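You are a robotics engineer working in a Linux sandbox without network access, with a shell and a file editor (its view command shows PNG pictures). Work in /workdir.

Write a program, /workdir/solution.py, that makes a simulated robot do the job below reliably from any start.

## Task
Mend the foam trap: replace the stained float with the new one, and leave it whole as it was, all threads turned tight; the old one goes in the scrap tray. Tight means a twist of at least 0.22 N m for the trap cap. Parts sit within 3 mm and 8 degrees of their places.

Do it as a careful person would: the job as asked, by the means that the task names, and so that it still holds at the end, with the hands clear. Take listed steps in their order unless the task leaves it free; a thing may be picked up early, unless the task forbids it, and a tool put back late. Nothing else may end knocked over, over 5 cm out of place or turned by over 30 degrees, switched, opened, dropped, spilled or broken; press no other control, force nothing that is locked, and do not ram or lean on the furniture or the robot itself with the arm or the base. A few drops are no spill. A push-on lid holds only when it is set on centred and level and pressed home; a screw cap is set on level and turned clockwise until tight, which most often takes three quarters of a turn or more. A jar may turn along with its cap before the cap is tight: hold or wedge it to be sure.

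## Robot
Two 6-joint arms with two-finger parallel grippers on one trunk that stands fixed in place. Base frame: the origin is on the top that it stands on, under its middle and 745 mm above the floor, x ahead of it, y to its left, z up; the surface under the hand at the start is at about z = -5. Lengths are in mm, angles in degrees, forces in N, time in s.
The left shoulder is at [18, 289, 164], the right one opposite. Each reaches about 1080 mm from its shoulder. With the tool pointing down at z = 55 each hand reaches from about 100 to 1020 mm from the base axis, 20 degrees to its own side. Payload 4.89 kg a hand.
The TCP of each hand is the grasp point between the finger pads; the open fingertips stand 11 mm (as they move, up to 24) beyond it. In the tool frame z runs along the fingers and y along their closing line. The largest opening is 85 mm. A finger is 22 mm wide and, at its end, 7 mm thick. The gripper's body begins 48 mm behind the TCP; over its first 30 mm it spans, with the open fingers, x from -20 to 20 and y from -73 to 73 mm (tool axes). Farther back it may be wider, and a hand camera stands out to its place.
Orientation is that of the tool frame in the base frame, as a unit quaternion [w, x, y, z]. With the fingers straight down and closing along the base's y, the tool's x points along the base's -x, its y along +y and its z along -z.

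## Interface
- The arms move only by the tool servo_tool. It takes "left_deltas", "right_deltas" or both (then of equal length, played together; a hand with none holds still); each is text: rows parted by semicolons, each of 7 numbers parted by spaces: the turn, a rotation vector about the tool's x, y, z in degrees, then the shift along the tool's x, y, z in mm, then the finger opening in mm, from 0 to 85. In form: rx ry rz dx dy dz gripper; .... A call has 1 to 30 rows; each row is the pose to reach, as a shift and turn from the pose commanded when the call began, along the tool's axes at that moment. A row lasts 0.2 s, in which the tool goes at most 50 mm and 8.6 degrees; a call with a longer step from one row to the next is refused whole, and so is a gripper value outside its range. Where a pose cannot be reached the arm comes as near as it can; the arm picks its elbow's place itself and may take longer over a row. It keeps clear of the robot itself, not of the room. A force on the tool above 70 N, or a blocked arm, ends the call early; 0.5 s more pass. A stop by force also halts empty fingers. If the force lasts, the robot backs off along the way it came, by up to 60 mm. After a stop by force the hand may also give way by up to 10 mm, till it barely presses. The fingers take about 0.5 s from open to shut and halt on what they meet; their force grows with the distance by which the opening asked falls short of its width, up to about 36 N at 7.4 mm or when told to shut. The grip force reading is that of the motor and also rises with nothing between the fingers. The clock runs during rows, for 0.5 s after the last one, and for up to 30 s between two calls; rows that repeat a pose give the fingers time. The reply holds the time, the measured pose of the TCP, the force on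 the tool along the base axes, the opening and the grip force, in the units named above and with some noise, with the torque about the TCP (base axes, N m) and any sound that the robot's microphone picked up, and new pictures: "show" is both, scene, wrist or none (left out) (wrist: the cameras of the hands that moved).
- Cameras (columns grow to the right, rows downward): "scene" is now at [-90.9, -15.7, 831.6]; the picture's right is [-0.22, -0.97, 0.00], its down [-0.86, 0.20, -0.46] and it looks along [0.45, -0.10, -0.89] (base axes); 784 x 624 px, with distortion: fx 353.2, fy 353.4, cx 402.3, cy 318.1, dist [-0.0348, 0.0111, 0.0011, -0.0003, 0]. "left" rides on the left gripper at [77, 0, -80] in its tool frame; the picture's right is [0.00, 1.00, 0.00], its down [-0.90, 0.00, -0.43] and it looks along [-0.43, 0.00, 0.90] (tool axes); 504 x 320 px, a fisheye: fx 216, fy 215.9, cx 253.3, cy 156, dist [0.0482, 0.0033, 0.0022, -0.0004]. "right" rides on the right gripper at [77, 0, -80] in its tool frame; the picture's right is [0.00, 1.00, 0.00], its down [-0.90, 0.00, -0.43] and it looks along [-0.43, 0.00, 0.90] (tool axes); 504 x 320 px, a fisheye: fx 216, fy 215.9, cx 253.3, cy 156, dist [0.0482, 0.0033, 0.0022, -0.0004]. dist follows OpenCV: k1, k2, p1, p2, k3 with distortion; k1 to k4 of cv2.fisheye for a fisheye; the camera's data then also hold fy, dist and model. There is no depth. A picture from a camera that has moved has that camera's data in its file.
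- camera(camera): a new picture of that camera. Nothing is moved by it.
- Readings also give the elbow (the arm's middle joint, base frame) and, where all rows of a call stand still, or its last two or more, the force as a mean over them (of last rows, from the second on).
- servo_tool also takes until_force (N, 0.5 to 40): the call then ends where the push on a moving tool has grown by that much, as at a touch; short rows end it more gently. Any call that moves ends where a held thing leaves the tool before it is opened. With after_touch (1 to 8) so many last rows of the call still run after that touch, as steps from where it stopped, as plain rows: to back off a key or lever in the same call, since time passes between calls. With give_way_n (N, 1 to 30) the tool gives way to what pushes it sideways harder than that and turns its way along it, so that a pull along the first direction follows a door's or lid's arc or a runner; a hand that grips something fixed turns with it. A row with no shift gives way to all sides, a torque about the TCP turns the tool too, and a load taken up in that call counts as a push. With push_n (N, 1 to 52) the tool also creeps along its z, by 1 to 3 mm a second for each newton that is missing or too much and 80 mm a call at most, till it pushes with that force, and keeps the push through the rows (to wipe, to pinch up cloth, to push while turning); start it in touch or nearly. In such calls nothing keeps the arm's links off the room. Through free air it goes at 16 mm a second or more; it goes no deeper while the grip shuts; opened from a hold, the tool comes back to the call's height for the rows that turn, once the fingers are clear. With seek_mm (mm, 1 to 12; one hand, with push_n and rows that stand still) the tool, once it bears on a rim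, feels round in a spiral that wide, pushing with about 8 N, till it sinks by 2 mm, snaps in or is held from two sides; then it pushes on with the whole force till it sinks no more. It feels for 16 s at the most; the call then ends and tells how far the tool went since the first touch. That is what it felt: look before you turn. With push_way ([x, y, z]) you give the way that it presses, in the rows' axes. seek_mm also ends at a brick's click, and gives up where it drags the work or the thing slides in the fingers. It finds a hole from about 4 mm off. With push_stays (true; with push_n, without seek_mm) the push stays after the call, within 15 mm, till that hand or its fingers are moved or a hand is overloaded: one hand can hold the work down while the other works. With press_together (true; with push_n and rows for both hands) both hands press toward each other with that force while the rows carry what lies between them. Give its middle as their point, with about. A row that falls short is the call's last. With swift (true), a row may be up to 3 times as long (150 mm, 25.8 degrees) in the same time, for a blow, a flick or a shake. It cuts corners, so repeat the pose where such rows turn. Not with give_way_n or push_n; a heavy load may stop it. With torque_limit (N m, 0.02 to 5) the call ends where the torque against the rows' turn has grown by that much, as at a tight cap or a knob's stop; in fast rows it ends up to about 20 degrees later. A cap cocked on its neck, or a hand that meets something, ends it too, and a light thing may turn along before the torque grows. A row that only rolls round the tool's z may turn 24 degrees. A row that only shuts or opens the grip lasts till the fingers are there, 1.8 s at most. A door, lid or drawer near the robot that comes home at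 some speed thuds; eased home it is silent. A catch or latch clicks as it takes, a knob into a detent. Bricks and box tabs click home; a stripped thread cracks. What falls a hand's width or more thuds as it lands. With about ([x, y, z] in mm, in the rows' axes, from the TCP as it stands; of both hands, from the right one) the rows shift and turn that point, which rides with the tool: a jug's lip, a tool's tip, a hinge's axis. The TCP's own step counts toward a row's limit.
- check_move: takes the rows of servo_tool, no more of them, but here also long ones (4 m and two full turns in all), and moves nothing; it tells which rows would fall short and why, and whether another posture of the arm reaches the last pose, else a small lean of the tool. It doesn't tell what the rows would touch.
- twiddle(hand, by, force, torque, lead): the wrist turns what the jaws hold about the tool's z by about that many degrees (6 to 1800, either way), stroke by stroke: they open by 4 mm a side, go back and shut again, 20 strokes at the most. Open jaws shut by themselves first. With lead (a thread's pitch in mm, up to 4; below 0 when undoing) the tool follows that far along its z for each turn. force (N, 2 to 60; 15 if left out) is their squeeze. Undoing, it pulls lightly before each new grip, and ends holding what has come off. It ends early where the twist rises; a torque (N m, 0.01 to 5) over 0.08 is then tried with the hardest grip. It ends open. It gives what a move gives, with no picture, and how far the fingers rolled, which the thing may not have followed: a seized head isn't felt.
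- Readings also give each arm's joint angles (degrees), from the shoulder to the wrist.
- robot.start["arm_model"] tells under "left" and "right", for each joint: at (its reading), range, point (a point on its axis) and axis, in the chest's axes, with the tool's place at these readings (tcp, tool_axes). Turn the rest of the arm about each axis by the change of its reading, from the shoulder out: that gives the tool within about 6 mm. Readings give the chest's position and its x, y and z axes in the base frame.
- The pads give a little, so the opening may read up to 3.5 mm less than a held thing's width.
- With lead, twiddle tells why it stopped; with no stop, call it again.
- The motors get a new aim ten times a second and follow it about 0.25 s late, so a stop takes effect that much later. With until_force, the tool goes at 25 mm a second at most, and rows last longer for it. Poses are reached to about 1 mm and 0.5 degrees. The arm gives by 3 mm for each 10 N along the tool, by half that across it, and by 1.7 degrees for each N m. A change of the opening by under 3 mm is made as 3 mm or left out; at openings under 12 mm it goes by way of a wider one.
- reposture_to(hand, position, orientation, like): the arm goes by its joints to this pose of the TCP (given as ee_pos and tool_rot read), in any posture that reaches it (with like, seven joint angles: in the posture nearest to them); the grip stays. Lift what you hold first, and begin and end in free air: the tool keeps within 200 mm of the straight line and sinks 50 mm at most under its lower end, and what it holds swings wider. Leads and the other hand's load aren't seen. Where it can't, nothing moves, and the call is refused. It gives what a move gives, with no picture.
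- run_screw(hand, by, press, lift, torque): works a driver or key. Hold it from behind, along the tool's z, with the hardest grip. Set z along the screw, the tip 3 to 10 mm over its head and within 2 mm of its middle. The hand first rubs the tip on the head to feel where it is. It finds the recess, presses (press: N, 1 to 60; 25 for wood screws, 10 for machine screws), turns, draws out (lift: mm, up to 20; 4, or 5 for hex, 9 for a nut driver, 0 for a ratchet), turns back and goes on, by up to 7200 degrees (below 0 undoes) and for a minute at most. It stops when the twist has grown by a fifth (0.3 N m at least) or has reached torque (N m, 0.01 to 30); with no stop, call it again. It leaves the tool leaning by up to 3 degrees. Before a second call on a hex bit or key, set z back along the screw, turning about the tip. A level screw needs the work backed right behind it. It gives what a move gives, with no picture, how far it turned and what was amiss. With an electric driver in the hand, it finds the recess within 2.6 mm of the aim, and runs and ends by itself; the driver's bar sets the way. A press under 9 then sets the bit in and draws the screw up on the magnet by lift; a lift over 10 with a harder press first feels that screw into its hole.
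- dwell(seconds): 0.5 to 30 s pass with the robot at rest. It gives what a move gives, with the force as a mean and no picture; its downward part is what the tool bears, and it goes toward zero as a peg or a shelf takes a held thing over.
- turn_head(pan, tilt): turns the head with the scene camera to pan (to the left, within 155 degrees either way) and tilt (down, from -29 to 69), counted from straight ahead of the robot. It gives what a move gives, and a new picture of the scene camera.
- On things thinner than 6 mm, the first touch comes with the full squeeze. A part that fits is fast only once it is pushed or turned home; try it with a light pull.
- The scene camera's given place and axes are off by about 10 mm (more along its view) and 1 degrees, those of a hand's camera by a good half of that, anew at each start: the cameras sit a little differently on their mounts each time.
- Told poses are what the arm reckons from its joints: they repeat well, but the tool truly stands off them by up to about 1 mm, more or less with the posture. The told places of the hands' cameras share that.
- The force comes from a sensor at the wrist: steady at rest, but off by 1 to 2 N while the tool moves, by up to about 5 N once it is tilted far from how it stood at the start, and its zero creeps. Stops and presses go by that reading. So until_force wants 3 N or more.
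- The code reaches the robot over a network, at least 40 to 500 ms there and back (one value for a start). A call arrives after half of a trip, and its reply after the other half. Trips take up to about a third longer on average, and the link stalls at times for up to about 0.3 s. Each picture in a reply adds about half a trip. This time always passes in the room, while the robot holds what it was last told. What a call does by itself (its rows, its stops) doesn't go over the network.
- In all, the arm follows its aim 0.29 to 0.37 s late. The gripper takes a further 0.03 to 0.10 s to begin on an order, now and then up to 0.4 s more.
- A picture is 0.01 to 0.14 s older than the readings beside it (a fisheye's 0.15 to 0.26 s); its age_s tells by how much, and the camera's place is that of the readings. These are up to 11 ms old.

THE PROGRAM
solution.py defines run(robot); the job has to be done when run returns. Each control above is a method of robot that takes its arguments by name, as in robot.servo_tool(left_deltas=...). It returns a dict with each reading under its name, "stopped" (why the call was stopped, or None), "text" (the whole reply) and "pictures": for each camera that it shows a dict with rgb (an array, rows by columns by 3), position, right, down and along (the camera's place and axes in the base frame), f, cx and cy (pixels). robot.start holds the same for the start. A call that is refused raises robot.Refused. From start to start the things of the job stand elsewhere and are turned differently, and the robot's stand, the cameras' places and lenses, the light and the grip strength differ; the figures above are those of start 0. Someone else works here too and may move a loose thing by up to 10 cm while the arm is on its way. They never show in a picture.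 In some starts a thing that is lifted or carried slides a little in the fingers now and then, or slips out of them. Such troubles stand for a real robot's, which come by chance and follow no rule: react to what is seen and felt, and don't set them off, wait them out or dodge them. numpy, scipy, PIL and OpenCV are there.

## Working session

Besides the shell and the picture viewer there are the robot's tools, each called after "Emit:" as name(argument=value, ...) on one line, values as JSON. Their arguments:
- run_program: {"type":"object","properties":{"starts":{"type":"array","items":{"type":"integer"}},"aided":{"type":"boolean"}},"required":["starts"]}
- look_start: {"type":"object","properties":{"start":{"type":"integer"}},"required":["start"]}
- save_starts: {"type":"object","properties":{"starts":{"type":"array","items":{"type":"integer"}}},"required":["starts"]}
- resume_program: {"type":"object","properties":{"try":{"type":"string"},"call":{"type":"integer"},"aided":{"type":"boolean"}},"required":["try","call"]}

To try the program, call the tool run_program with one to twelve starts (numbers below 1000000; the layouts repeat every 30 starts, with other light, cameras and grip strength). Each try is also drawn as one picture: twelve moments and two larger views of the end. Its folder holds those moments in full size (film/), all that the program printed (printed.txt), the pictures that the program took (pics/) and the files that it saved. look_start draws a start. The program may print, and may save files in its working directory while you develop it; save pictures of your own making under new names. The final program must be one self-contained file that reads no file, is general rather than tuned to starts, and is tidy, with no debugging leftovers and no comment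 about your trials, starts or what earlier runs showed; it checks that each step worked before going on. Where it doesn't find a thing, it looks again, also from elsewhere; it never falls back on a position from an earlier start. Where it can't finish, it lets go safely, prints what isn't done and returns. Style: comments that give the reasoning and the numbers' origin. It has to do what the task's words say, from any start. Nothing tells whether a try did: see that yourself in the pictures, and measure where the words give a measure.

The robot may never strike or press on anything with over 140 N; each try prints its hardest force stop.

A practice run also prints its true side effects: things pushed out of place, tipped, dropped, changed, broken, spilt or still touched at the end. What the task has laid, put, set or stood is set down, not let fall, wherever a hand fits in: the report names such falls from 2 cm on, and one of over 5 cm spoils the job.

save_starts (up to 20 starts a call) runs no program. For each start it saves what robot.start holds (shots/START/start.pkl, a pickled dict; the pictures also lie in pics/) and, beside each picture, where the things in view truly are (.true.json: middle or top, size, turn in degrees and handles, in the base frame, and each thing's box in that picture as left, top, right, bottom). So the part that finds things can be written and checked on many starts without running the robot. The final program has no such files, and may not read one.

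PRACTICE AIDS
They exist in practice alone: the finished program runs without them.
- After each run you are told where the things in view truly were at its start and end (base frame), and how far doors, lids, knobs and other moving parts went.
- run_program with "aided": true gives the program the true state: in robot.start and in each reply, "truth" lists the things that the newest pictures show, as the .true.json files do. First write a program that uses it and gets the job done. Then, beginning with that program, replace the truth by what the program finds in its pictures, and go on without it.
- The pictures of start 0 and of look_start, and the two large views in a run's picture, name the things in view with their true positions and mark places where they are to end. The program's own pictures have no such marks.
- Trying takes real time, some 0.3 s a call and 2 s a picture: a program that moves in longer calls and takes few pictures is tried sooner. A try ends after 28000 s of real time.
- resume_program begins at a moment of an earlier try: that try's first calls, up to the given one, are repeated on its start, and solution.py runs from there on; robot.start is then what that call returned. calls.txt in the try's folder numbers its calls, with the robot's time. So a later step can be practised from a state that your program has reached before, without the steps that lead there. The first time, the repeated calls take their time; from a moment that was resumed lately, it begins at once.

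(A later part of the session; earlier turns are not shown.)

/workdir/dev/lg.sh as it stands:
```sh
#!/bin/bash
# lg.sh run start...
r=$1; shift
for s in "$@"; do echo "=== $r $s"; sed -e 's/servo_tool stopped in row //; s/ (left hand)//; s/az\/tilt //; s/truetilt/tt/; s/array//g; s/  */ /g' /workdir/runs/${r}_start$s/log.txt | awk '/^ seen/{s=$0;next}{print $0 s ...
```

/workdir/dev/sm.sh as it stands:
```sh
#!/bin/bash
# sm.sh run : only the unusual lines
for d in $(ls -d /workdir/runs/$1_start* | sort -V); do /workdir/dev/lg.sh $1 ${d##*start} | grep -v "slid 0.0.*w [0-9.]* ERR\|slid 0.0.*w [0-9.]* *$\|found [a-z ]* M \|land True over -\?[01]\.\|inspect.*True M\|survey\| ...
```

```bash
cd /workdir && ls && ls dev && cat dev/build.sh && dev/sm.sh 020 | grep -v "screw az" | head -120
```

```text
dev
pics
runs
shots
solution.py
start0
base0.py
build.sh
ed.py
exp1.py
exp2.py
full.py
lg.sh
mont.py
off.py
off2.py
p1.py
p1_old.py
p2.py
p2_old.py
sm.sh
tail.py
v0.py
#!/bin/bash
cd /workdir; cat dev/p1.py dev/p2.py > dev/full.py; cp dev/full.py solution.py
[ "$1" = final ] || cat dev/tail.py >> solution.py
python3 -c "import solution"
=== 020 4
[282 522s pic37] TIGHT az 114.4 twist 0.42
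=== 020 14
 [189 317s] 6: the held thing left the tool [211.5, 82.6, 134.9] [-0.8, -0.5, 0.4] w 0.0 
The tube has slipped out of the fingers.
[193 321s pic27] found tube [239.6 117.1 45. ] ERR [-0.4 0.1 -0.9] tt 0
[284 501s pic39] TIGHT az 79.1 twist 0.31
=== 020 15
[218 414s pic35] land False over 8.7
[222 419s pic36] land False over 9.4
[272 549s pic38] TIGHT az 86.9 twist 0.30
=== 020 16
[289 586s pic37] TIGHT az 91.0 twist 0.38
=== 020 17
[158 306s pic21] reach failed new float
[161 310s pic22] found new float [362.7 141.7 16.5] ERR [-1.3 -0.3 0.8] tt 0
[297 588s pic40] TIGHT az 85.4 twist 0.45
=== 020 18
[229 419s pic35] hold cap slid 1.5 az [150. 0.2] mid_t [ 0.8 0.1 11.8] h 168.6 w 51.8 ERR [-0.5 0.1 0.7] tt 0
[232 425s pic36] land False over 9.7
[237 431s pic37] land False over 11.0
[241 436s pic38] land False over 10.2
[289 559s pic40] TIGHT az 114.9 twist 0.36
=== 020 19
[292 574s pic38] TIGHT az 104.5 twist 0.36
=== 020 20
[273 569s pic35] TIGHT az 98.0 twist 0.33
=== 020 21
 [77 167s] 23: the held thing left the tool [175.7, -73.4, 85.2] [-0.3, -0.3, 0.3] w 11.7 
The cap has slipped out of the fingers.
[81 171s pic11] found cap [174.9 -65.7 14.5] ERR [-0.1 0.3 0.1] tt 0
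[261 524s pic36] TIGHT az 78.6 twist 0.46
=== 020 22
[294 510s pic37] TIGHT az 91.5 twist 0.42
=== 020 23
[218 408s pic33] reach failed cap
[221 410s pic34] found cap [ 374.2 -102. 14.5] ERR [0.2 1. 0.8] tt 0
[243 443s pic39] land False over 8.2
[248 449s pic40] land False over 10.6
[253 456s pic41] hold cap slid 1.5 az [135. -0.1] mid_t [ 0.5 0. 11.7] h 139.2 w 52.4 ERR [-0.4 1.3 2. ] tt 2
[253 456s pic41] land False over 9.7
[316 602s pic43] TIGHT az 96.0 twist 0.57
=== 020 24
[165 306s pic23] hold new float slid 2.5 az [120. 40.1] mid_t [-5.4 -0. 13.1] h 167.2 w 32.6 ERR [ 0.9 -0.2 -1.2] tt 1
[271 535s pic37] TIGHT az 99.5 twist 0.43
```

```bash
cd /workdir && wc dev/p1.py dev/p2.py dev/tail.py && cat dev/p1.py
```

```text
  503  3023 22998 dev/p1.py
  833  5064 42545 dev/p2.py
   55   506  4046 dev/tail.py
 1391  8593 69589 total
"""Replace the stained float of a beer line foam trap.

The trap is a body screwed to the table, with an upright rod. The float slides
on the rod, the clear tube stands round it, and the cap is screwed onto the rod.
So: cap off, tube off, old float into the tray, new float on, tube on, cap on.

The left arm does all of it, since the tray may stand too near the right arm's
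foot for that arm, and since one arm repeats its own errors. Its camera is first
calibrated on the cap's red button; from then on each part is measured just
before it is gripped, and again in the fingers before it is put anywhere.

Lengths are in mm, angles in degrees, forces in N. Sizes of things are their
nominal ones, or were measured in pictures from the calibrated hand camera.
"""
from collections import namedtuple
from itertools import chain, islice

import cv2
import numpy as np
from scipy.ndimage import map_coordinates, maximum_filter1d
from scipy.optimize import least_squares, minimize
from scipy.spatial.transform import Rotation

UP = np.array([0.0, 0.0, 1.0])

# Heights above the table in the whole trap: the foot of each part, the rod's end.
TUBE_SEAT, FLOAT_SEAT, CAP_SEAT, ROD_TOP = 40.0, 49.0, 125.0, 139.0
BUTTON = 28.3           # the middle of the red that shows of the cap's button, above the cap's foot
PITCH, TURNS = 1.5, 3   # of the thread on the rod's end, which holds the cap
TIGHT = 0.22            # N m, as asked
SAG = 28.0              # a part can slide down between the pads by about this much and still be held
TRAY, TRAY_FLOOR = (110.0, 100.0, 22.0), 3.5
LEAFLET_SIZE, LEAFLET_LEAN = (420.0, 305.0), 30.0
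BENCH = ((-120.0, 680.0), (-500.0, 600.0))  # x and y between which things are sought
MAT = np.array([78.0, 110.0, 90.0])     # each picture is scaled to give the mat this colour


class Trouble(Exception):
    """A step has failed in spite of retries."""


class Retake(Exception):
    """The part is out of the fingers before it is in its place."""


# --------------------------------------------------------------------- geometry

def turn(vector):
    """The matrix of a rotation vector in degrees."""
    return Rotation.from_rotvec(vector, degrees=True).as_matrix()


def turn_vector(matrix):
    return Rotation.from_matrix(matrix).as_rotvec(degrees=True)


def heading(azimuth):
    return np.array([np.cos(np.radians(azimuth)), np.sin(np.radians(azimuth)), 0.0])


def azimuth_of(vector):
    return np.degrees(np.arctan2(vector[1], vector[0]))


def apart(a, b):
    """Distance seen from above."""
    return np.linalg.norm(np.asarray(a)[..., :2] - np.asarray(b)[..., :2], axis=-1)


def facing(azimuth, tilt):
    """Tool axes: fingers down, camera toward `azimuth`, then the fingers swung that way by `tilt`.

    A positive tilt thus brings the camera over what the fingers hold.
    """
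    x = heading(azimuth)
    return np.column_stack([x, np.cross(-UP, x), -UP]) @ turn([0, tilt, 0])


def rings(*profile):
    """Points round a turned part, from (radius, height) pairs."""
    a = np.linspace(0, 2 * np.pi, 48, endpoint=False)
    return np.vstack([np.c_[r * np.cos(a), r * np.sin(a), np.full(a.size, h)] for r, h in profile])


def box(length, width, *heights):
    """The corners of a rectangle at these heights."""
    return np.array([(x * length, y * width, z) for x in (-0.5, 0.5) for y in (-0.5, 0.5) for z in heights])


def bench_grid(step, z):
    x, y = np.meshgrid(np.arange(*BENCH[0], step), np.arange(*BENCH[1], step), indexing="ij")
    return np.stack([x, y, np.full(x.shape, z)], -1)


def on_bench(point):
    return all(low < value < high for value, (low, high) in zip(point, BENCH))


def leaflet_frame(leaflet, points):
    """Points as seen from the middle of the leaflet's foot: across it, up its face, out of its face."""
    return (points - leaflet.foot) @ leaflet.axes


def fingertip(opening):
    """How far the tips stand beyond the TCP: they swing on an arc from 24 (shut) to 11 (open)."""
    return 24.0 - 13.0 * (opening / 85.0) ** 2.5


# --------------------------------------------------------------------- pictures

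class View:
    """A picture, with its camera model and with colours evened out by those of the mat."""

    def __init__(self, picture, mount_error=(0.0,) * 6, leaflet=None):
        self.picture, self.leaflet = picture, leaflet
        self.focal = np.array([picture["f"], picture.get("fy", picture["f"])])
        self.centre = np.array([picture["cx"], picture["cy"]])
        self.remount(mount_error)

        # The lens as a table: angle off the axis against radius in the picture.
        k = picture.get("dist", np.zeros(5))
        if picture.get("model") == "fisheye":
            a = np.linspace(0, 1.6, 400)
            radii = a * (1 + k[0] * a**2 + k[1] * a**4 + k[2] * a**6 + k[3] * a**8)
        else:
            a = np.linspace(0, 1.2, 400)
            t = np.tan(a)
            radii = t * (1 + k[0] * t**2 + k[1] * t**4 + k[4] * t**6)
        self.angles, self.radii = a, radii

        rgb = cv2.GaussianBlur(np.asarray(picture["rgb"], np.float32), (0, 0), 0.7)
        rows, columns = np.indices(rgb.shape[:2])
        # The fisheye's picture ends in black at 1.15 focal lengths from its middle.
        off_middle = np.hypot(columns - self.centre[0], rows - self.centre[1])
        self.open = (off_middle < 1.13 * self.focal[0]).astype(np.uint8)

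        red, green, blue = np.moveaxis(rgb * (MAT / self.mat_colour(rgb)).astype(np.float32), -1, 0)
        pale = red + blue - 1.2 * green
        self.channel = {"red": red, "hole": -red, "dark": -green, "pale": pale, "bore": -pale,
                        "warm": np.minimum(red - blue, 2.5 * (green - blue))}
        warm = (red > 1.15 * green) & (red > 1.7 * blue) & (green > 1.25 * blue)
        mat = (green > 1.22 * red) & (green > 1.1 * blue) & (green > 55)
        # Through the clear tube the mat still looks green, but paler than it does round about.
        mat_alone = np.where(mat, pale, MAT @ [1, -1.2, 1]).clip(0, 255).astype(np.uint8)
        clear = (pale > cv2.medianBlur(mat_alone, 151) + 12.0) & (green > 1.15 * red) & (green > 95)
        self.mask = {"red": (red > 1.35 * green) & (red > 1.25 * blue) & (red > 45) & ~warm,
                     "warm": warm & (red > 30),
                     "dark": (green < 75) & (red < 1.2 * green) & (green < 1.13 * blue),
                     "paper": (red > 110) & (green > 120) & (blue > 110),
                     "clear": clear,
                     "mat": mat}

    def mat_colour(self, rgb):
        """The median of the greener half of what the picture shows of the bench."""
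        px = self.project(bench_grid(15, 0.0))
        columns, rows = px[self.shows(px)].astype(int).T
        seen = rgb[rows, columns] if len(rows) > 20 else rgb.reshape(-1, 3)
        greenness = 2 * seen[:, 1] - seen[:, 0] - seen[:, 2]
        return np.maximum(np.median(seen[greenness >= np.median(greenness)], axis=0), 1.0)

    def remount(self, error):
        """Correct the camera's told place by a shift and a turn in its own axes."""
        told = np.column_stack([self.picture[key] for key in ("right", "down", "along")])
        self.eye = self.picture["position"] + told @ error[:3]
        self.axes = told @ turn(error[3:])

    def project(self, points):
        local = (points - self.eye) @ self.axes
        off_axis = np.maximum(np.hypot(local[..., :1], local[..., 1:2]), 1e-9)
        radius = np.interp(np.arctan2(off_axis, local[..., 2:]), self.angles, self.radii)
        return self.centre + self.focal * local[..., :2] * radius / off_axis

    def place(self, px, z):
        """Where the rays through these pixels meet the level plane at height z."""
        flat = (px - self.centre) / self.focal
        radius = np.maximum(np.linalg.norm(flat, axis=-1, keepdims=True), 1e-9)
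        angle = np.interp(radius, self.radii, self.angles)
        ray = np.concatenate([flat * np.sin(angle) / radius, np.cos(angle)], -1) @ self.axes.T
        return self.eye + ray * (z - self.eye[2]) / np.minimum(ray[..., 2:], -1e-3)

    def scale(self, point):
        """Pixels to a millimetre at this point."""
        return self.focal[0] / np.linalg.norm(point - self.eye)

    @staticmethod
    def sample(image, px):
        return map_coordinates(image.astype(np.float32, copy=False), [px[..., 1], px[..., 0]], order=1)

    def shows(self, px):
        return self.sample(self.open, px) > 0.99

    def covered(self, points):
        """The pixels that this convex body covers."""
        hull = cv2.convexHull(np.round(16 * self.project(points)).astype(np.int32))
        return cv2.fillConvexPoly(np.zeros_like(self.open), hull, 1, shift=4) > 0

    def hide(self, points):
        """Leave out of all searches what this convex body covers."""
        self.open[self.covered(points)] = 0

    def share(self, colour, points):
        """The share of these points, as far as they are in view, that has this colour."""
        px = self.project(points)
        px = px[self.shows(px)]
        return self.sample(self.mask[colour], px).mean() if len(px) else 0.0

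    def could_see(self, point):
        """False off the bench and in line with the leaflet, whose pictures look like the real parts."""
        if self.leaflet is not None:
            near, far = (leaflet_frame(self.leaflet, p) for p in (self.eye, point))
            if near[2] > max(far[2], 0):
                across, upward, _ = near + (far - near) * near[2] / (near[2] - far[2])
                if abs(across) < LEAFLET_SIZE[0] / 2 and 0 < upward < LEAFLET_SIZE[1]:
                    return False
        return on_bench(point)

    def blobs(self, colour, z):
        """Patches of a colour, taken to lie at height z: middle, width in mm, pixels."""
        count, labels, stats, middles = cv2.connectedComponentsWithStats(self.open * self.mask[colour])
        for i in range(1, count):
            middle = self.place(middles[i], z)
            if stats[i, cv2.CC_STAT_AREA] >= 5 and self.could_see(middle):
                width = 2 * np.sqrt(stats[i, cv2.CC_STAT_AREA] / np.pi) / self.scale(middle)
                yield middle, width, np.argwhere(labels == i)[:, ::-1].astype(float)


# ------------------------------------------------------------------------ parts

Place = namedtuple("Place", "foot axes")    # the middle of a part's underside; its axis is axes[:, 2]
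Outline = namedtuple("Outline", "points channel least_step")    # `channel` falls outward across it


def upright(foot):
    return Place(np.array(foot, float), np.eye(3))


class Part:
    """A turned part: its shape, its looks, how it is gripped, and where it was last known to be."""

    symmetric = True        # either end may be up
    tilts = (0, 30, 55)     # of the hand that grips it standing, best first
    slack = 4.0             # how far off its height in the fingers may be after a look

    def __init__(self, name):
        self.name = name
        self.place = None
        self.mounted = False    # it is on the trap, not on the table

    def point(self, height, place=None):
        foot, axes = place or self.place
        return foot + height * axes[:, 2]

    def middle(self, place=None):
        return self.point(self.height / 2, place)

    def hull(self, place=None):
        foot, axes = place or self.place
        return foot + rings((self.radius, 0), (self.radius, self.height)) @ axes.T

    def stands(self):
        return self.place.axes[2, 2] > 0.9

    def patches(self, view, floor):
        """The middles of patches that have its colour and roughly its size."""
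        return [middle for middle, width, px in view.blobs(self.colour, floor + self.radius)
                if 1.4 * self.radius < width < 1.3 * np.hypot(2 * self.radius, self.height)
                and self.has_shade(view, px)]

    def has_shade(self, view, px):
        return True


class Cap(Part):
    radius, height, seat, colour, symmetric = 27.0, 29.0, CAP_SEAT, "dark", False
    grip_height = 17.5      # the fingertips then end just above the tube, which is only 2 mm narrower
    body = rings((27, 5), (27, 23), (21, 0))
    # Its lower edge merges with its shadow, so the button alone is measured.
    outlines = [Outline(rings((5.5, 29)), "red", 20)]

    def guesses(self, view, floor):
        button = find_button(view, floor + BUTTON)
        return [] if button is None else [view.place(button, floor + BUTTON)]


class Tube(Part):
    radius, height, seat, colour = 26.0, 90.0, TUBE_SEAT, "clear"
    grip_height = 66.0      # deeper, its rim would meet the fingers' links
    body = rings((22, 0), (22, 90))     # what looks pale of it when it lies
    # When it stands, only its cut upper edge shows well, as a pale ring.
    outlines = [Outline(rings((25.8, 90)), "pale", 4.5), Outline(rings((22.5, 90)), "bore", 4.5)]

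    def guesses(self, view, floor):
        return pale_rings(view, floor + self.height, 24.5)


class Float(Part):
    radius, height, seat, colour = 17.0, 33.0, FLOAT_SEAT, "warm"
    grip_height = 18.0
    tilts = (40, 30, 55)    # below 25 degrees the palm meets the rod before the pads have a good hold
    slack = SAG             # the tilted hand's camera looks along its axis, and can't tell its height
    body = rings((13, 0), (17, 4), (17, 29), (13, 33))
    outlines = [Outline(body, "warm", 10), Outline(rings((4.2, 33)), "hole", 10)]

    def __init__(self, name, stained):
        super().__init__(name)
        self.stained = stained

    def has_shade(self, view, px):
        """The lit side of the new float has a red of about 200, that of the stained one about 90."""
        return (np.percentile(view.sample(view.channel["red"], px), 85) < 140) == self.stained

    def guesses(self, view, floor):
        return self.patches(view, floor)


def find_edges(view, outline, place, reach):
    """Seek an outline's edge within `reach` pixels of where `place` puts it.

    Gives the part's points for which one was found, the edge's pixels, its
    normals, and the number of points in view.
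    """
    def project(points):
        return view.project(place.foot + points @ place.axes.T)

    order = cv2.convexHull(project(outline.points).astype(np.float32), returnPoints=False)[:, 0]
    corners = outline.points[np.r_[order, order[0]]]
    run = np.r_[0, np.cumsum(np.linalg.norm(np.diff(project(corners), axis=0), axis=1))]
    evenly = np.linspace(0, run[-1], 48, endpoint=False)
    points = np.column_stack([np.interp(evenly, run, column) for column in corners.T])

    px = project(points)
    normals = (np.roll(px, -1, 0) - np.roll(px, 1, 0))[:, ::-1] * [1, -1]
    normals /= np.maximum(np.linalg.norm(normals, axis=1, keepdims=True), 1e-9)
    normals *= np.sign(np.sum(normals * (px - px.mean(0))))
    across = normals[:, None]
    probes = px[:, None] + np.linspace(-reach, reach, 41)[:, None] * across
    channel = view.channel[outline.channel]
    steps = (view.sample(channel, probes - across) - view.sample(channel, probes + across)) * view.shows(probes)
    best = steps.argmax(1)
    in_view = view.shows(px)
    found = in_view & (steps.max(1) > outline.least_step) & (best > 0) & (best < 40)
    return points[found], probes[np.arange(48), best][found], normals[found], in_view.sum()


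def fit(view, part, place, ways):
    """Shift a part along these ways until its outlines lie on the picture's edges.

    Gives the place, and the share of the outlines in view that bears it out.
    """
    def misses(amounts):
        return np.sum((view.project(place.foot + amounts @ ways + points @ place.axes.T) - px) * normals, 1)

    for reach in (5, 3, 2.5):
        *edges, in_view = zip(*(find_edges(view, outline, place, reach) for outline in part.outlines))
        points, px, normals = map(np.vstack, edges)
        if len(points) < 16:
            return place, 0.0
        result = least_squares(misses, np.zeros(len(ways)), loss="cauchy", f_scale=reach / 3, ftol=1e-4)
        place = place._replace(foot=place.foot + result.x @ ways)
    return place, np.sum(np.abs(result.fun) < 1.4) / max(sum(in_view), 34 * len(in_view))


def cover(views, colour, body, middle, azimuths):
    """Slide and turn a convex body, from near `middle`, until it best covers a patch of this colour.

    Gives its place, and the overlap (1 at best). Where neither the colour nor the mat
    shows, something may be in the way, so covering that counts little against it.
    """
    maps = []
    for view in views:
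        near = view.covered(middle + rings(*[(1.7 * np.abs(body).max(), z) for z in (body.min(0)[2], body.max(0)[2])]))
        patch = view.mask[colour] & near & (view.open > 0)
        maps.append((view, patch, np.where(patch, 0.0, np.where(view.mask["mat"] * view.open, 1.0, 0.3))))

    def placed(change):
        return Place(middle + [*change[:2], 0], turn(change[2] * UP))

    def mismatch(change):
        foot, axes = placed(change)
        shares = []
        for view, patch, against in maps:
            covered = view.covered(foot + body @ axes.T)
            shares.append(np.count_nonzero(patch & covered) / (np.count_nonzero(patch) + against[covered].sum() + 1))
        return 1 - np.mean(shares)

    simplex = np.vstack([np.zeros(3), np.diag([8, 8, 20])])
    results = [minimize(mismatch, simplex[0], method="Nelder-Mead",
                        options={"initial_simplex": simplex + [0, 0, azimuth], "xatol": 0.4, "fatol": 0.01})
               for azimuth in azimuths]
    best = min(results, key=lambda result: result.fun)
    return placed(best.x), 1 - best.fun


# --------------------------------------------------------------- finding things

def find_button(view, z):
    """The pixel at the middle of the cap's button: an 11 mm red spot amid black, at height z."""
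    for middle, width, px in view.blobs("red", z):
        if 7 < width < 16 and view.share("dark", middle + rings((14, -6), (20, -6))) > 0.75:
            # The lit top alone counts, not the dim side: weigh by what lies over half its red.
            span = int(np.ceil(9 * view.scale(middle)))
            window = np.round(px.mean(0)) + np.mgrid[-span:span + 1, -span:span + 1].reshape(2, -1).T
            if view.shows(window).all():
                red = view.sample(view.channel["red"], window)
                low, high = np.percentile(red, [30, 92])
                return np.average(window, axis=0, weights=np.clip((red - low) / (high - low) - 0.3, 0, 0.4))
    return None


def find_tray(view, table):
    """The tray's place: a red patch that fills a rectangle of the tray's size."""
    for middle, width, _ in view.blobs("red", table + TRAY[2] / 2):
        if width > 70:
            place, overlap = cover([view], "red", box(*TRAY[:2], 0), middle, (0, 60, 120))
            if overlap > 0.7:
                return place._replace(foot=place.foot - TRAY[2] / 2 * UP)
    return None


def find_leaflet(view, table):
    """The leaflet's place: paper must lie just inside its foot and lower sides, and none just outside."""
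    paper = cv2.GaussianBlur(view.mask["paper"].astype(np.float32), (0, 0), 1.5)
    half = LEAFLET_SIZE[0] / 2

    def border(inset):
        return np.array([(x, inset, 0) for x in np.linspace(-0.9, 0.9, 10) * half]
                        + [(side * (half - inset), y, 0) for side in (-1, 1) for y in (20, 70, 120)])

    feet = bench_grid(7, table).reshape(-1, 1, 3)
    feet = feet[feet[:, 0, 0] > 200]
    best, found = 0.35, None
    for azimuth in np.arange(-45, 46, 2.5):
        axes = turn((azimuth - 90) * UP) @ turn([90 - LEAFLET_LEAN, 0, 0])
        inside, outside = (view.sample(paper, view.project(feet + border(inset) @ axes.T)) for inset in (10, -10))
        score = (inside - outside).mean(1)
        if score.max() > best:
            best, found = score.max(), Place(feet[score.argmax(), 0], axes)
    return found


def pale_rings(view, z, radius):
    """The likeliest middles of a pale ring of this radius that lies level at height z."""
    step = 1.5
    grid = bench_grid(step, z)
    px = view.project(grid)
    flat = view.sample(view.channel["pale"], px)
    # A thin bright line, capped so that a faint whole ring beats a strong arc.
    line = np.clip(flat - cv2.GaussianBlur(flat, (0, 0), 2.5), -6, 6) * view.shows(px)
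    off = step * np.hypot(*np.mgrid[-22:23, -22:23]) - radius
    on, beside = np.abs(off) < 1.4, (np.abs(off) > 3) & (np.abs(off) < 6)
    score = cv2.filter2D(line, -1, (on / on.sum() - beside / beside.sum()).astype(np.float32))
    peaks = (score == cv2.dilate(score, np.ones((9, 9)))) & (score > 2.5)
    return [point for point in grid[peaks][np.argsort(-score[peaks])] if view.could_see(point)][:4]


def find_standing(view, part, floor, near=None):
    """The place of a part that stands upright at height `floor`, or None.

    Clutter can bear out nearly half of an outline. Less will do where only one place is in question.
    """
    fits = [fit(view, part, upright([*guess[:2], floor]), np.eye(3)[:2])
            for guess in part.guesses(view, floor) if near is None or apart(guess, near) < 45]
    place, support = max(fits, key=lambda result: result[1], default=(None, 0.0))
    return place if support > (0.55 if near is None else 0.3) else None


def find_fallen(views, part, spot):
    """The place of a part that lies on its side, or on its head, near this spot of the table; or None."""
    rests = [(turn([0, 90, 0]), part.radius, range(0, 180 if part.symmetric else 360, 45))]
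    if not part.symmetric:
        rests.append((turn([0, 180, 0]), part.height / 2, [0]))
    best, found = 0.6, None
    for tipped, height, azimuths in rests:
        body = (part.body - part.height / 2 * UP) @ tipped.T
        (middle, axes), overlap = cover(views, part.colour, body, spot + height * UP, azimuths)
        if overlap > best:
            best, found = overlap, Place(middle - part.height / 2 * axes @ tipped[:, 2], axes @ tipped)
    return found


def crossing(rays):
    """The point nearest to these rays (eye, point on the ray), and by how much it misses them."""
    def misses(point):
        return np.ravel([np.cross(point - eye, on - eye) / np.linalg.norm(on - eye) for eye, on in rays])

    result = least_squares(misses, rays[0][1])
    return result.x, np.linalg.norm(result.fun)


def calibrate(sightings, button):
    """The hand camera's mounting error and the button's true place, from (view, pixel) pairs.

    Weak priors (the 5 mm and half a degree told of the mount, against 0.2 px of noise) steady the fit.
    """
    def misses(unknowns):
        for view, _ in sightings:
            view.remount(unknowns[:6])
        seen = [view.project(unknowns[6:]) - px for view, px in sightings]
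        return np.r_[np.ravel(seen), 0.03 * unknowns[:3], 0.4 * unknowns[3:6]]

    rough = least_squares(misses, np.r_[np.zeros(6), button])
    result = least_squares(misses, rough.x, loss="soft_l1", f_scale=0.4)
    return result.x[:6], result.x[6:], np.sqrt(np.mean(result.fun[:-6] ** 2))
```

```bash
cd /workdir && sed -n 1,420p dev/p2.py
```

```text
# ------------------------------------------------------------------------- arms

Pose = namedtuple("Pose", "tcp azimuth tilt")   # see facing()


def at_height(pose, z):
    return pose._replace(tcp=np.array([*pose.tcp[:2], z]))


def line(start, end, count):
    """So many poses from one to the other, both included."""
    return [Pose(at[:3], *at[3:]) for at in np.linspace(np.hstack(start), np.hstack(end), count)]


class Arm:
    """Moves one hand in the base frame, and keeps its latest readings."""

    def __init__(self, robot, side):
        self.robot, self.side = robot, side
        self.foot = np.array(robot.start["arm_model"][side]["point"][0])
        self.read(robot.start)
        self.opening = min(self.width, 85.0)
        # Rows count from the commanded pose, so that is kept track of. Its azimuth is
        # counted on without wrapping, in step with the first and the last joint.
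        about = 180 + self.joints[6] + (-self.joints[0] if side == "left" else self.joints[0])
        azimuth = about + (azimuth_of(self.axes[:, 0]) - about + 180) % 360 - 180
        self.aim, self.aim_axes = Pose(self.position, azimuth, 0.0), self.axes

    def read(self, reply):
        self.position = np.array(reply[self.side + "_ee_pos"])
        self.axes = Rotation.from_quat(np.roll(reply[self.side + "_tool_rot"], -1)).as_matrix()
        self.twist = reply[self.side + "_ft_torque"][2]     # what resists a clockwise turn
        self.width = reply[self.side + "_gripper_width"]
        self.joints = reply[self.side + "_joint angles"]
        return reply["stopped"]

    def deltas(self, poses):
        rows = [np.r_[turn_vector(self.aim_axes.T @ facing(*pose[1:])),
                      (pose.tcp - self.aim.tcp) @ self.aim_axes, self.opening] for pose in poses]
        return {self.side + "_deltas": ";".join(" ".join(f"{value:.3f}" for value in row) for row in rows)}

    def between(self, poses, step, turn_step):
        """Straight ways through these poses, cut into steps."""
        steps = []
        for start, end in zip([self.aim, *poses], poses):
            change = np.hstack(end) - np.hstack(start)
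            length = max(np.linalg.norm(change[:3]) / step, np.linalg.norm(change[3:]) / turn_step)
            steps += line(start, end, int(length) + 2)[1:]
        return steps

    def reaches(self, *poses):
        some = poses[::-(len(poses) // 15 + 1)][::-1]   # to stay within a call's 30 rows
        return "fall short" not in self.robot.check_move(**self.deltas(self.between(some, 200, 60)))["text"]

    def roll_limit(self, sign):
        """The farthest azimuth, this way round, to which the hand can roll. Its joint goes to 174 degrees."""
        ends = self.aim.azimuth - self.joints[6] + sign * np.arange(160, 0, -20)
        return next((end for end in ends if self.reaches(self.aim._replace(azimuth=end))), self.aim.azimuth)

    def move(self, *poses, step=40.0, turn_step=7.5, **stops):
        """Go through the poses and come to rest. Gives the reason if the robot stopped short."""
        rows = self.between(poses, step, turn_step) + [poses[-1]]
        for first in range(0, len(rows), 23):     # 23 rows turn by less than half a turn
            batch = rows[first:first + 23]
            stopped = self.read(self.robot.servo_tool(**self.deltas(batch), **stops))
            if not stopped and np.linalg.norm(self.position - batch[-1].tcp) > 8:
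                stopped = "the arm fell short"
            if stopped:
                self.stop_on(self.between(batch, 0.1, 0.5), stopped)
                return stopped
            self.aim, self.aim_axes = batch[-1], facing(*batch[-1][1:])
        return None

    def stop_on(self, way, reason):
        """After a stop the commanded pose is the point of the way that the tool got to, or the measured one."""
        turned = Rotation.from_matrix([self.axes.T @ facing(*pose[1:]) for pose in way]).magnitude()
        gaps = np.linalg.norm([pose.tcp - self.position for pose in way], axis=1)
        nearest = way[np.argmin(np.hypot(gaps, np.degrees(turned)))]
        if "on the row's line" in reason:
            self.aim, self.aim_axes = nearest, facing(*nearest[1:])
        else:
            self.aim, self.aim_axes = nearest._replace(tcp=self.position), self.axes

    def feel(self, z, force, step=2.0):
        """Go straight up or down to height z, until something resists with `force`.

        A stop comes 0.3 s late, which adds 5 N for each millimetre of `step`.
        """
        return self.move(at_height(self.aim, z), step=step, until_force=force)

    def settle(self, pose):
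        """Come to a pose in free air. A move may land half a millimetre off; then half of the miss is made up."""
        for _ in range(4):
            self.move(pose, step=10.0)
            miss, skew = self.position - pose.tcp, turn_vector(self.axes @ self.aim_axes.T)
            if np.linalg.norm(miss[:2]) < 0.45 and abs(miss[2]) < 1 and np.linalg.norm(skew) < 0.4:
                return
            self.aim = self.aim._replace(tcp=(self.aim.tcp + self.position) / 2)
            self.aim_axes = turn(skew / 2) @ self.aim_axes

    def fingers(self, opening):
        self.opening = opening
        self.read(self.robot.servo_tool(**{self.side + "_deltas": ";".join([f"0 0 0 0 0 0 {opening:.1f}"] * 3)}))

    def wrist(self, pose):
        """For the left arm: the middles of its two housings before the hand's, and its last joint's angle.

        They lie 242 behind the TCP, 100 across, and 127 to the side (from arm_model).
        """
        axes = facing(*pose[1:])
        knuckle = pose.tcp - 242 * axes[:, 2]
        offset = np.degrees(np.arcsin(min(1.0, 134 / apart(knuckle, self.foot))))
        sideways = heading(azimuth_of(knuckle - self.foot) + offset + 90)
        back = np.cross(sideways, axes[:, 2])
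        back /= np.linalg.norm(back)
        return knuckle + 100 * back, knuckle + 100 * back + 127 * sideways, azimuth_of(back @ axes)

    def roll(self, pose):
        """The last joint's angle at a pose, counted on beyond half a turn."""
        about = self.wrist(Pose(pose.tcp, 130.0, 0.0))[2] + pose.azimuth - 130
        return about + (self.wrist(pose)[2] - about + 180) % 360 - 180

    def balls(self, pose, opening):
        """Balls (x, y, z, radius) that cover the fingers, the gripper, its camera and the wrist."""
        half, tip = opening / 2, fingertip(opening)
        balls = [(0, 0, -105, 40), (0, 0, -145, 44), (0, 0, -190, 50), (0, 0, -242, 64),
                 (77, 0, -88, 25), (50, 0, -110, 25)]
        for side in (-1, 1):
            balls += [(x, side * (half + 4), z, 6.5) for x in (-6, 6) for z in (tip - 5, tip - 16, -8)]
            balls += [(0, side * (half + 14), -24, 16), (0, side * (half + 16), -42, 20), (0, side * 42, -66, 26)]
        balls = np.array(balls, float)
        balls[:, :3] = pose.tcp + balls[:, :3] @ facing(*pose[1:]).T
        return np.vstack([balls] + [[*middle, 66] for middle in self.wrist(pose)[:2]])

    def finger_hulls(self):
        """The corners of the pads and of their links, as the hand's camera sees them."""
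        half, tip = self.width / 2, fingertip(self.width)
        pad = [(x, y, z) for x in (-12, 12) for y in (half - 0.7, half + 9) for z in (tip + 1.5, -22)]
        link = [(x, y, z) for x in (-20, 20)
                for y, z in ((half, -22), (half + 28, -18), (half + 45, -55), (half / 3, -60))]
        return [self.position + (np.array(corners) * [1, side, 1]) @ self.axes.T
                for corners in (pad, link) for side in (-1, 1)]


# ---------------------------------------------------------------------- the job

AZIMUTHS = np.arange(-60.0, 346.0, 15.0)    # all that the last joint allows anywhere on the bench
GRIP_DEPTH = 10.0   # a part's grip point lies this far beyond the TCP, in the pads' outer half

# Obstacles are upright blocks: x, y, half length in x and in y, a radius added all round, and the top.
MAST = [(0, 0, 0, 0, 62, 60), (8, 0, 66, 26, 4, 118), (-10, 0, 12, 12, 14, 900)]    # foot, bracket, post
ARM_FEET = [(60, 420, 100, 100, 2, 15), (60, -420, 100, 100, 2, 15), (60, -420, 0, 0, 90, 260)]
# The trap stands square to the bench within 7 degrees, which the radii allow for.
TRAP = [(0, 0, 28, 28, 7, TUBE_SEAT), (0, 0, 0, 48, 14, 32), (0, 0, 0, 0, 4, ROD_TOP)]  # body, hose tails, rod
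PLATE = (105.0, 165.0)  # the steel plate under it, with the same allowance

# Where to try a part that stands on a rim. The cap, the closest fit, goes on within about 1.2 mm.
HOPS = [np.zeros(3)] + [radius * heading(azimuth) for radius, step in ((1.6, 60), (3.2, 36))
                        for azimuth in range(0, 360, step)]


class Job:
    def __init__(self, robot):
        self.robot = robot
        self.arm = Arm(robot, "left")
        self.cap, self.tube = Cap("cap"), Tube("tube")
        self.old, self.new = Float("stained float", True), Float("new float", False)
        self.parts = (self.cap, self.tube, self.old, self.new)
        self.mount_error = np.zeros(6)
        self.table = -5.0       # as told, until it is measured
        self.trap = self.tray = self.leaflet = self.overview = None
        self.held = None        # the part in the fingers,
        self.hold = None        # its place in the tool's frame,
        self.square = False     # and whether that is known well enough to put it on the trap

    def steps(self):
        return [("finding the trap, the tray and the new float", self.survey),
                ("taking the cap off", lambda: self.bring(self.cap, self.lay_aside, self.is_aside)),
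                ("taking the tube off", lambda: self.bring(self.tube, self.lay_aside, self.is_aside)),
                ("scrapping the stained float", lambda: self.bring(self.old, self.lay_in_tray, self.is_in_tray)),
                ("putting the new float on the rod", lambda: self.bring(self.new, self.mount, self.is_seated)),
                ("putting the tube back", lambda: self.bring(self.tube, self.mount, self.is_seated)),
                ("screwing the cap on tight", self.close_trap)]

    def bring(self, part, put, is_done):
        """Take a part, put it, and look where it has got to; again, until that is where it belongs."""
        for _ in range(8):
            try:
                self.pick(part)
                self.lift()
                put()
            except Retake as reason:
                print(f"The {part.name} {reason}.")
            self.find(part)
            if is_done(part):
                return
        raise Trouble(f"the {part.name} doesn't come to its place")

    def is_aside(self, part):
        return part.stands() and apart(part.middle(), self.trap) > 90 and not self.is_in_tray(part)

    def is_in_tray(self, part):
        return bool(self.tray) and np.abs((part.middle() - self.tray.foot) @ self.tray.axes)[:2].max() < TRAY[1] / 2

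    def is_seated(self, part):
        """The cap rests 4.5 mm high on the start of its thread; a part on a rim stands 9 mm high or more."""
        return part.mounted and apart(part.place.foot, self.trap) < 4 \
            and abs(part.place.foot[2] - self.table - part.seat) < 7

    # ------------------------------------------------------------------ looking

    def look(self):
        picture = self.robot.camera(camera="left")["pictures"]["left"]
        view = View(picture, self.mount_error, self.leaflet)
        for hull in self.arm.finger_hulls():
            view.hide(hull)
        return view

    def look_from(self, poses):
        """Pictures from those of these poses that the hand can take."""
        for pose in poses:
            if abs(self.arm.roll(pose)) < 165 and self.clearance(pose, self.arm.width) > 8 \
                    and (way := self.way_to(pose)):
                self.go(way)
                yield self.look()

    def look_at(self, spot, height, ahead=0.0):
        """Pictures of a spot from one side after another, with the TCP so far ahead of it, toward the camera."""
        first = self.arm.aim.azimuth
        azimuths = first + (90 if first < 130 else -90) * np.array([0, 1, 2, -1])
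        over = np.array([*spot[:2], self.table + height])
        return self.look_from(Pose(over + ahead * heading(azimuth), azimuth, tilt)
                              for tilt in (0.0, 35.0) for azimuth in azimuths)

    def look_round(self):
        """Pictures from above the leaflet's top, which together show the whole bench from several sides."""
        stations = ((260, 60, 120), (300, -120, 180), (220, -140, 60), (330, 190, 180), (240, 170, 60),
                    (440, 380, 120), (420, 80, 40), (420, -260, 200), (150, -200, 200), (160, 130, 180))
        return self.look_from(Pose(np.array([x, y, self.table + 300]), azimuth, 10.0) for x, y, azimuth in stations)

    def note_loose_things(self, view):
        """Someone may move things, so each picture brings up to date what it shows standing. Gives those parts."""
        if self.held:
            view.hide(self.held.hull(self.carried()))
        self.tray = find_tray(view, self.table) or self.tray
        seen = []
        for part in self.parts:
            if part is not self.held and not part.mounted:
                place = find_standing(view, part, self.table)
                if place:
                    part.place = place
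                    seen.append(part)
                    if self.is_in_tray(part):
                        part.place = find_standing(view, part, self.table + TRAY_FLOOR) or place
        return seen

    def find(self, part):
        """Look for a part where it was last, and then everywhere. It may have fallen over."""
        nearby = ()
        if part.place:
            if apart(part.middle(), self.trap) < 60 and (self.inspect(part) or part.mounted):
                return
            nearby = islice(self.look_at(part.middle(), 170), 2)
        tried = []
        for view in chain(nearby, self.look_round()):
            if part in self.note_loose_things(view):
                return
            for spot in part.patches(self.without_lookalikes(view, part), self.table):
                if len(tried) < 8 and all(apart(spot, other) > 25 for other in tried):
                    tried.append(spot)
                    if self.examine(part, np.array([*spot[:2], self.table])):
                        return
        raise Trouble(f"the {part.name} is nowhere in sight")

    def without_lookalikes(self, view, part):
        """The trap's plate mirrors things as palely as the tube does; its body and the mast are as dark as the cap."""
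        if part is self.tube:
            view.hide(self.trap + box(*PLATE, 0, 10))
        if part is self.cap:
            view.hide(self.trap + box(70, 70, 0, TUBE_SEAT))
            view.hide(box(160, 124, 0, 110))
        return view

    def examine(self, part, spot):
        """Make out from three sides how a part stands or lies near this spot. False if it isn't there."""
        views = []
        # From 35 degrees off the vertical; from straight above, a lying float shows no long side.
        for view in islice(self.look_at(spot, 135, ahead=50), 3):
            if part in self.note_loose_things(view):
                return True
            views.append(self.without_lookalikes(view, part))
        place = find_fallen(views, part, spot) if views else None
        part.place = place or part.place
        return place is not None

    def inspect(self, part):
        """Find a part on the trap, at whatever height, by crossing the rays to its top. False if it isn't there."""
        rays = []
        for view in islice(self.look_at(self.trap, 200), 4):
            place = find_standing(view, part, self.table + part.seat + 3, near=self.trap)
            if place:
                rays.append((view.eye, part.point(part.height, place)))
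            if len(rays) == 2:
                top, miss = crossing(rays)
                foot = top - part.height * UP
                if miss < 3 and TUBE_SEAT - 12 < foot[2] - self.table < ROD_TOP + 5:
                    if apart(foot, self.trap) < 2:
                        foot[:2] = self.trap[:2]
                    part.place, part.mounted = upright(foot), True
                    return True
                del rays[0]
        return False

    # ---------------------------------------------------------------- surveying

    def survey(self):
        self.park_right_arm()
        self.overview = View(self.robot.turn_head(pan=0, tilt=62)["pictures"]["scene"])
        self.leaflet = self.overview.leaflet = find_leaflet(self.overview, self.table)
        self.measure_trap(self.find_trap())

        # The scene camera is off by a centimetre or two; the button shows which way.
        for button in self.cap.guesses(self.overview, self.table + CAP_SEAT):
            self.overview.eye = self.overview.eye + (self.trap - button) * [1, 1, 0]
            self.leaflet = find_leaflet(self.overview, self.table)

        if not self.tray:
            self.find_tray(self.look_round())
        if not self.new.place:
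            self.find(self.new)

    def park_right_arm(self):
        """Swing it round to the back, stretched, so that its shoulder and elbow are far from the tray."""
        right = Arm(self.robot, "right")
        arc = [Pose(right.foot + turn(swing * UP) @ [520.0, 138.0, 430.0], 180 + swing, 0.0)
               for swing in np.linspace(min(right.joints[0], 0.0), -135, 5)]
        stopped = right.move(at_height(right.aim, 430.0), *arc, step=48.0)
        if stopped:
            raise Trouble("the right arm can't get out of the way: " + stopped)

    def find_trap(self):
        """Roughly where the cap's button is."""
        for view in chain([self.overview], self.look_round()):
            for button in self.cap.guesses(view, self.table + CAP_SEAT):
                return button
        raise Trouble("the trap is nowhere in sight")

    def find_tray(self, views):
        before = self.tray
        for view in views:
            self.note_loose_things(view)
            if self.tray is not before:
                return
        raise Trouble("the tray is nowhere in sight")

    def measure_trap(self, button):
        """Look at the button from all round; that tells both its place and how the camera sits."""
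        # Azimuth, tilt, and the TCP from the button: toward the camera, sideways, up. Far and
        # sideways views tell the camera's turn, opposite ones its shift, tilted ones the height.
        stations = ((120, 0, 0, 0, 135), (120, 0, 0, 90, 80), (120, 0, 0, -90, 80), (120, 0, -75, 0, 60),
                    (210, 0, 0, 0, 35), (150, 30, 0, 0, 40), (120, 0, 0, 0, 35), (90, -15, 0, 0, 40),
                    (60, 30, 0, 0, 40), (30, 0, 0, 0, 35))
        self.place_trap(button)
        views = list(self.look_from(Pose(button + facing(azimuth, 0) @ [ahead, sideways, -above], azimuth, tilt)
                                    for azimuth, tilt, ahead, sideways, above in stations))
        sightings = [(view, px) for view in views if (px := find_button(view, button[2])) is not None]
        if len(sightings) < 6:
            raise Trouble("the cap's button was seen too seldom to calibrate the camera")
        self.mount_error, button, scatter = calibrate(sightings, button)
        if scatter > 1.0:
            raise Trouble("the pictures of the cap's button don't agree")
        self.place_trap(button)
        for view in views:
            view.remount(self.mount_error)
            self.note_loose_things(view)

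    def place_trap(self, button):
        self.trap = button - (CAP_SEAT + BUTTON) * UP
        self.table = self.trap[2]
        for part in (self.cap, self.tube, self.old):
            part.place, part.mounted = upright(self.trap + part.seat * UP), True

    # ----------------------------------------------------------------- planning

    def obstacles(self, but=()):
        """All that stands on the bench, save the leaflet."""
        blocks = MAST + ARM_FEET
        if self.trap is not None and "trap" not in but:
            blocks += [(*self.trap[:2], *block[2:]) for block in TRAP]
        if self.tray and "tray" not in but:
            quarters = self.tray.foot + box(54, 54, 0) @ self.tray.axes.T
            blocks += [(x, y, 0, 0, 34, TRAY[2]) for x, y, _ in quarters]
        for part in self.parts:
            if part.place and part is not self.held and part not in but and not (part.mounted and "trap" in but):
                top = part.hull()[:, 2].max() - self.table
                blocks += [(*part.point(h)[:2], 0, 0, part.radius, top) for h in np.linspace(0, part.height, 3)]
        return np.array(blocks)

    def gaps(self, balls, but=()):
        """How far each ball is from the nearest obstacle."""
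        blocks = self.obstacles(but)
        beyond = np.maximum(np.abs(balls[:, None, :2] - blocks[:, :2]) - blocks[:, 2:4], 0)
        beside = np.linalg.norm(beyond, axis=2) - blocks[:, 4]
        above = balls[:, 2:3] - self.table - blocks[:, 5]
        gaps = np.where((beside > 0) & (above > 0), np.hypot(beside, above), np.maximum(beside, above)).min(1)
        if self.leaflet:
            across, upward, before = leaflet_frame(self.leaflet, balls[:, :3]).T
            outside = np.max([np.abs(across) - LEAFLET_SIZE[0] / 2, upward - LEAFLET_SIZE[1], before], axis=0)
            gaps = np.minimum(gaps, outside - 8)    # its place is known to about 8 mm
        return gaps - balls[:, 3]

    def balls(self, pose, opening, sag=0.0):
        """Balls that cover the hand and what it holds, if that has slid down by `sag`."""
        balls = self.arm.balls(pose, opening)
        if self.held:
            points = np.vstack([self.held.hull(self.hold)[::4], self.hold.foot]) @ facing(*pose[1:]).T
            balls = np.vstack([balls, np.c_[pose.tcp + points - sag * UP, np.zeros(len(points))]])
        return balls
```

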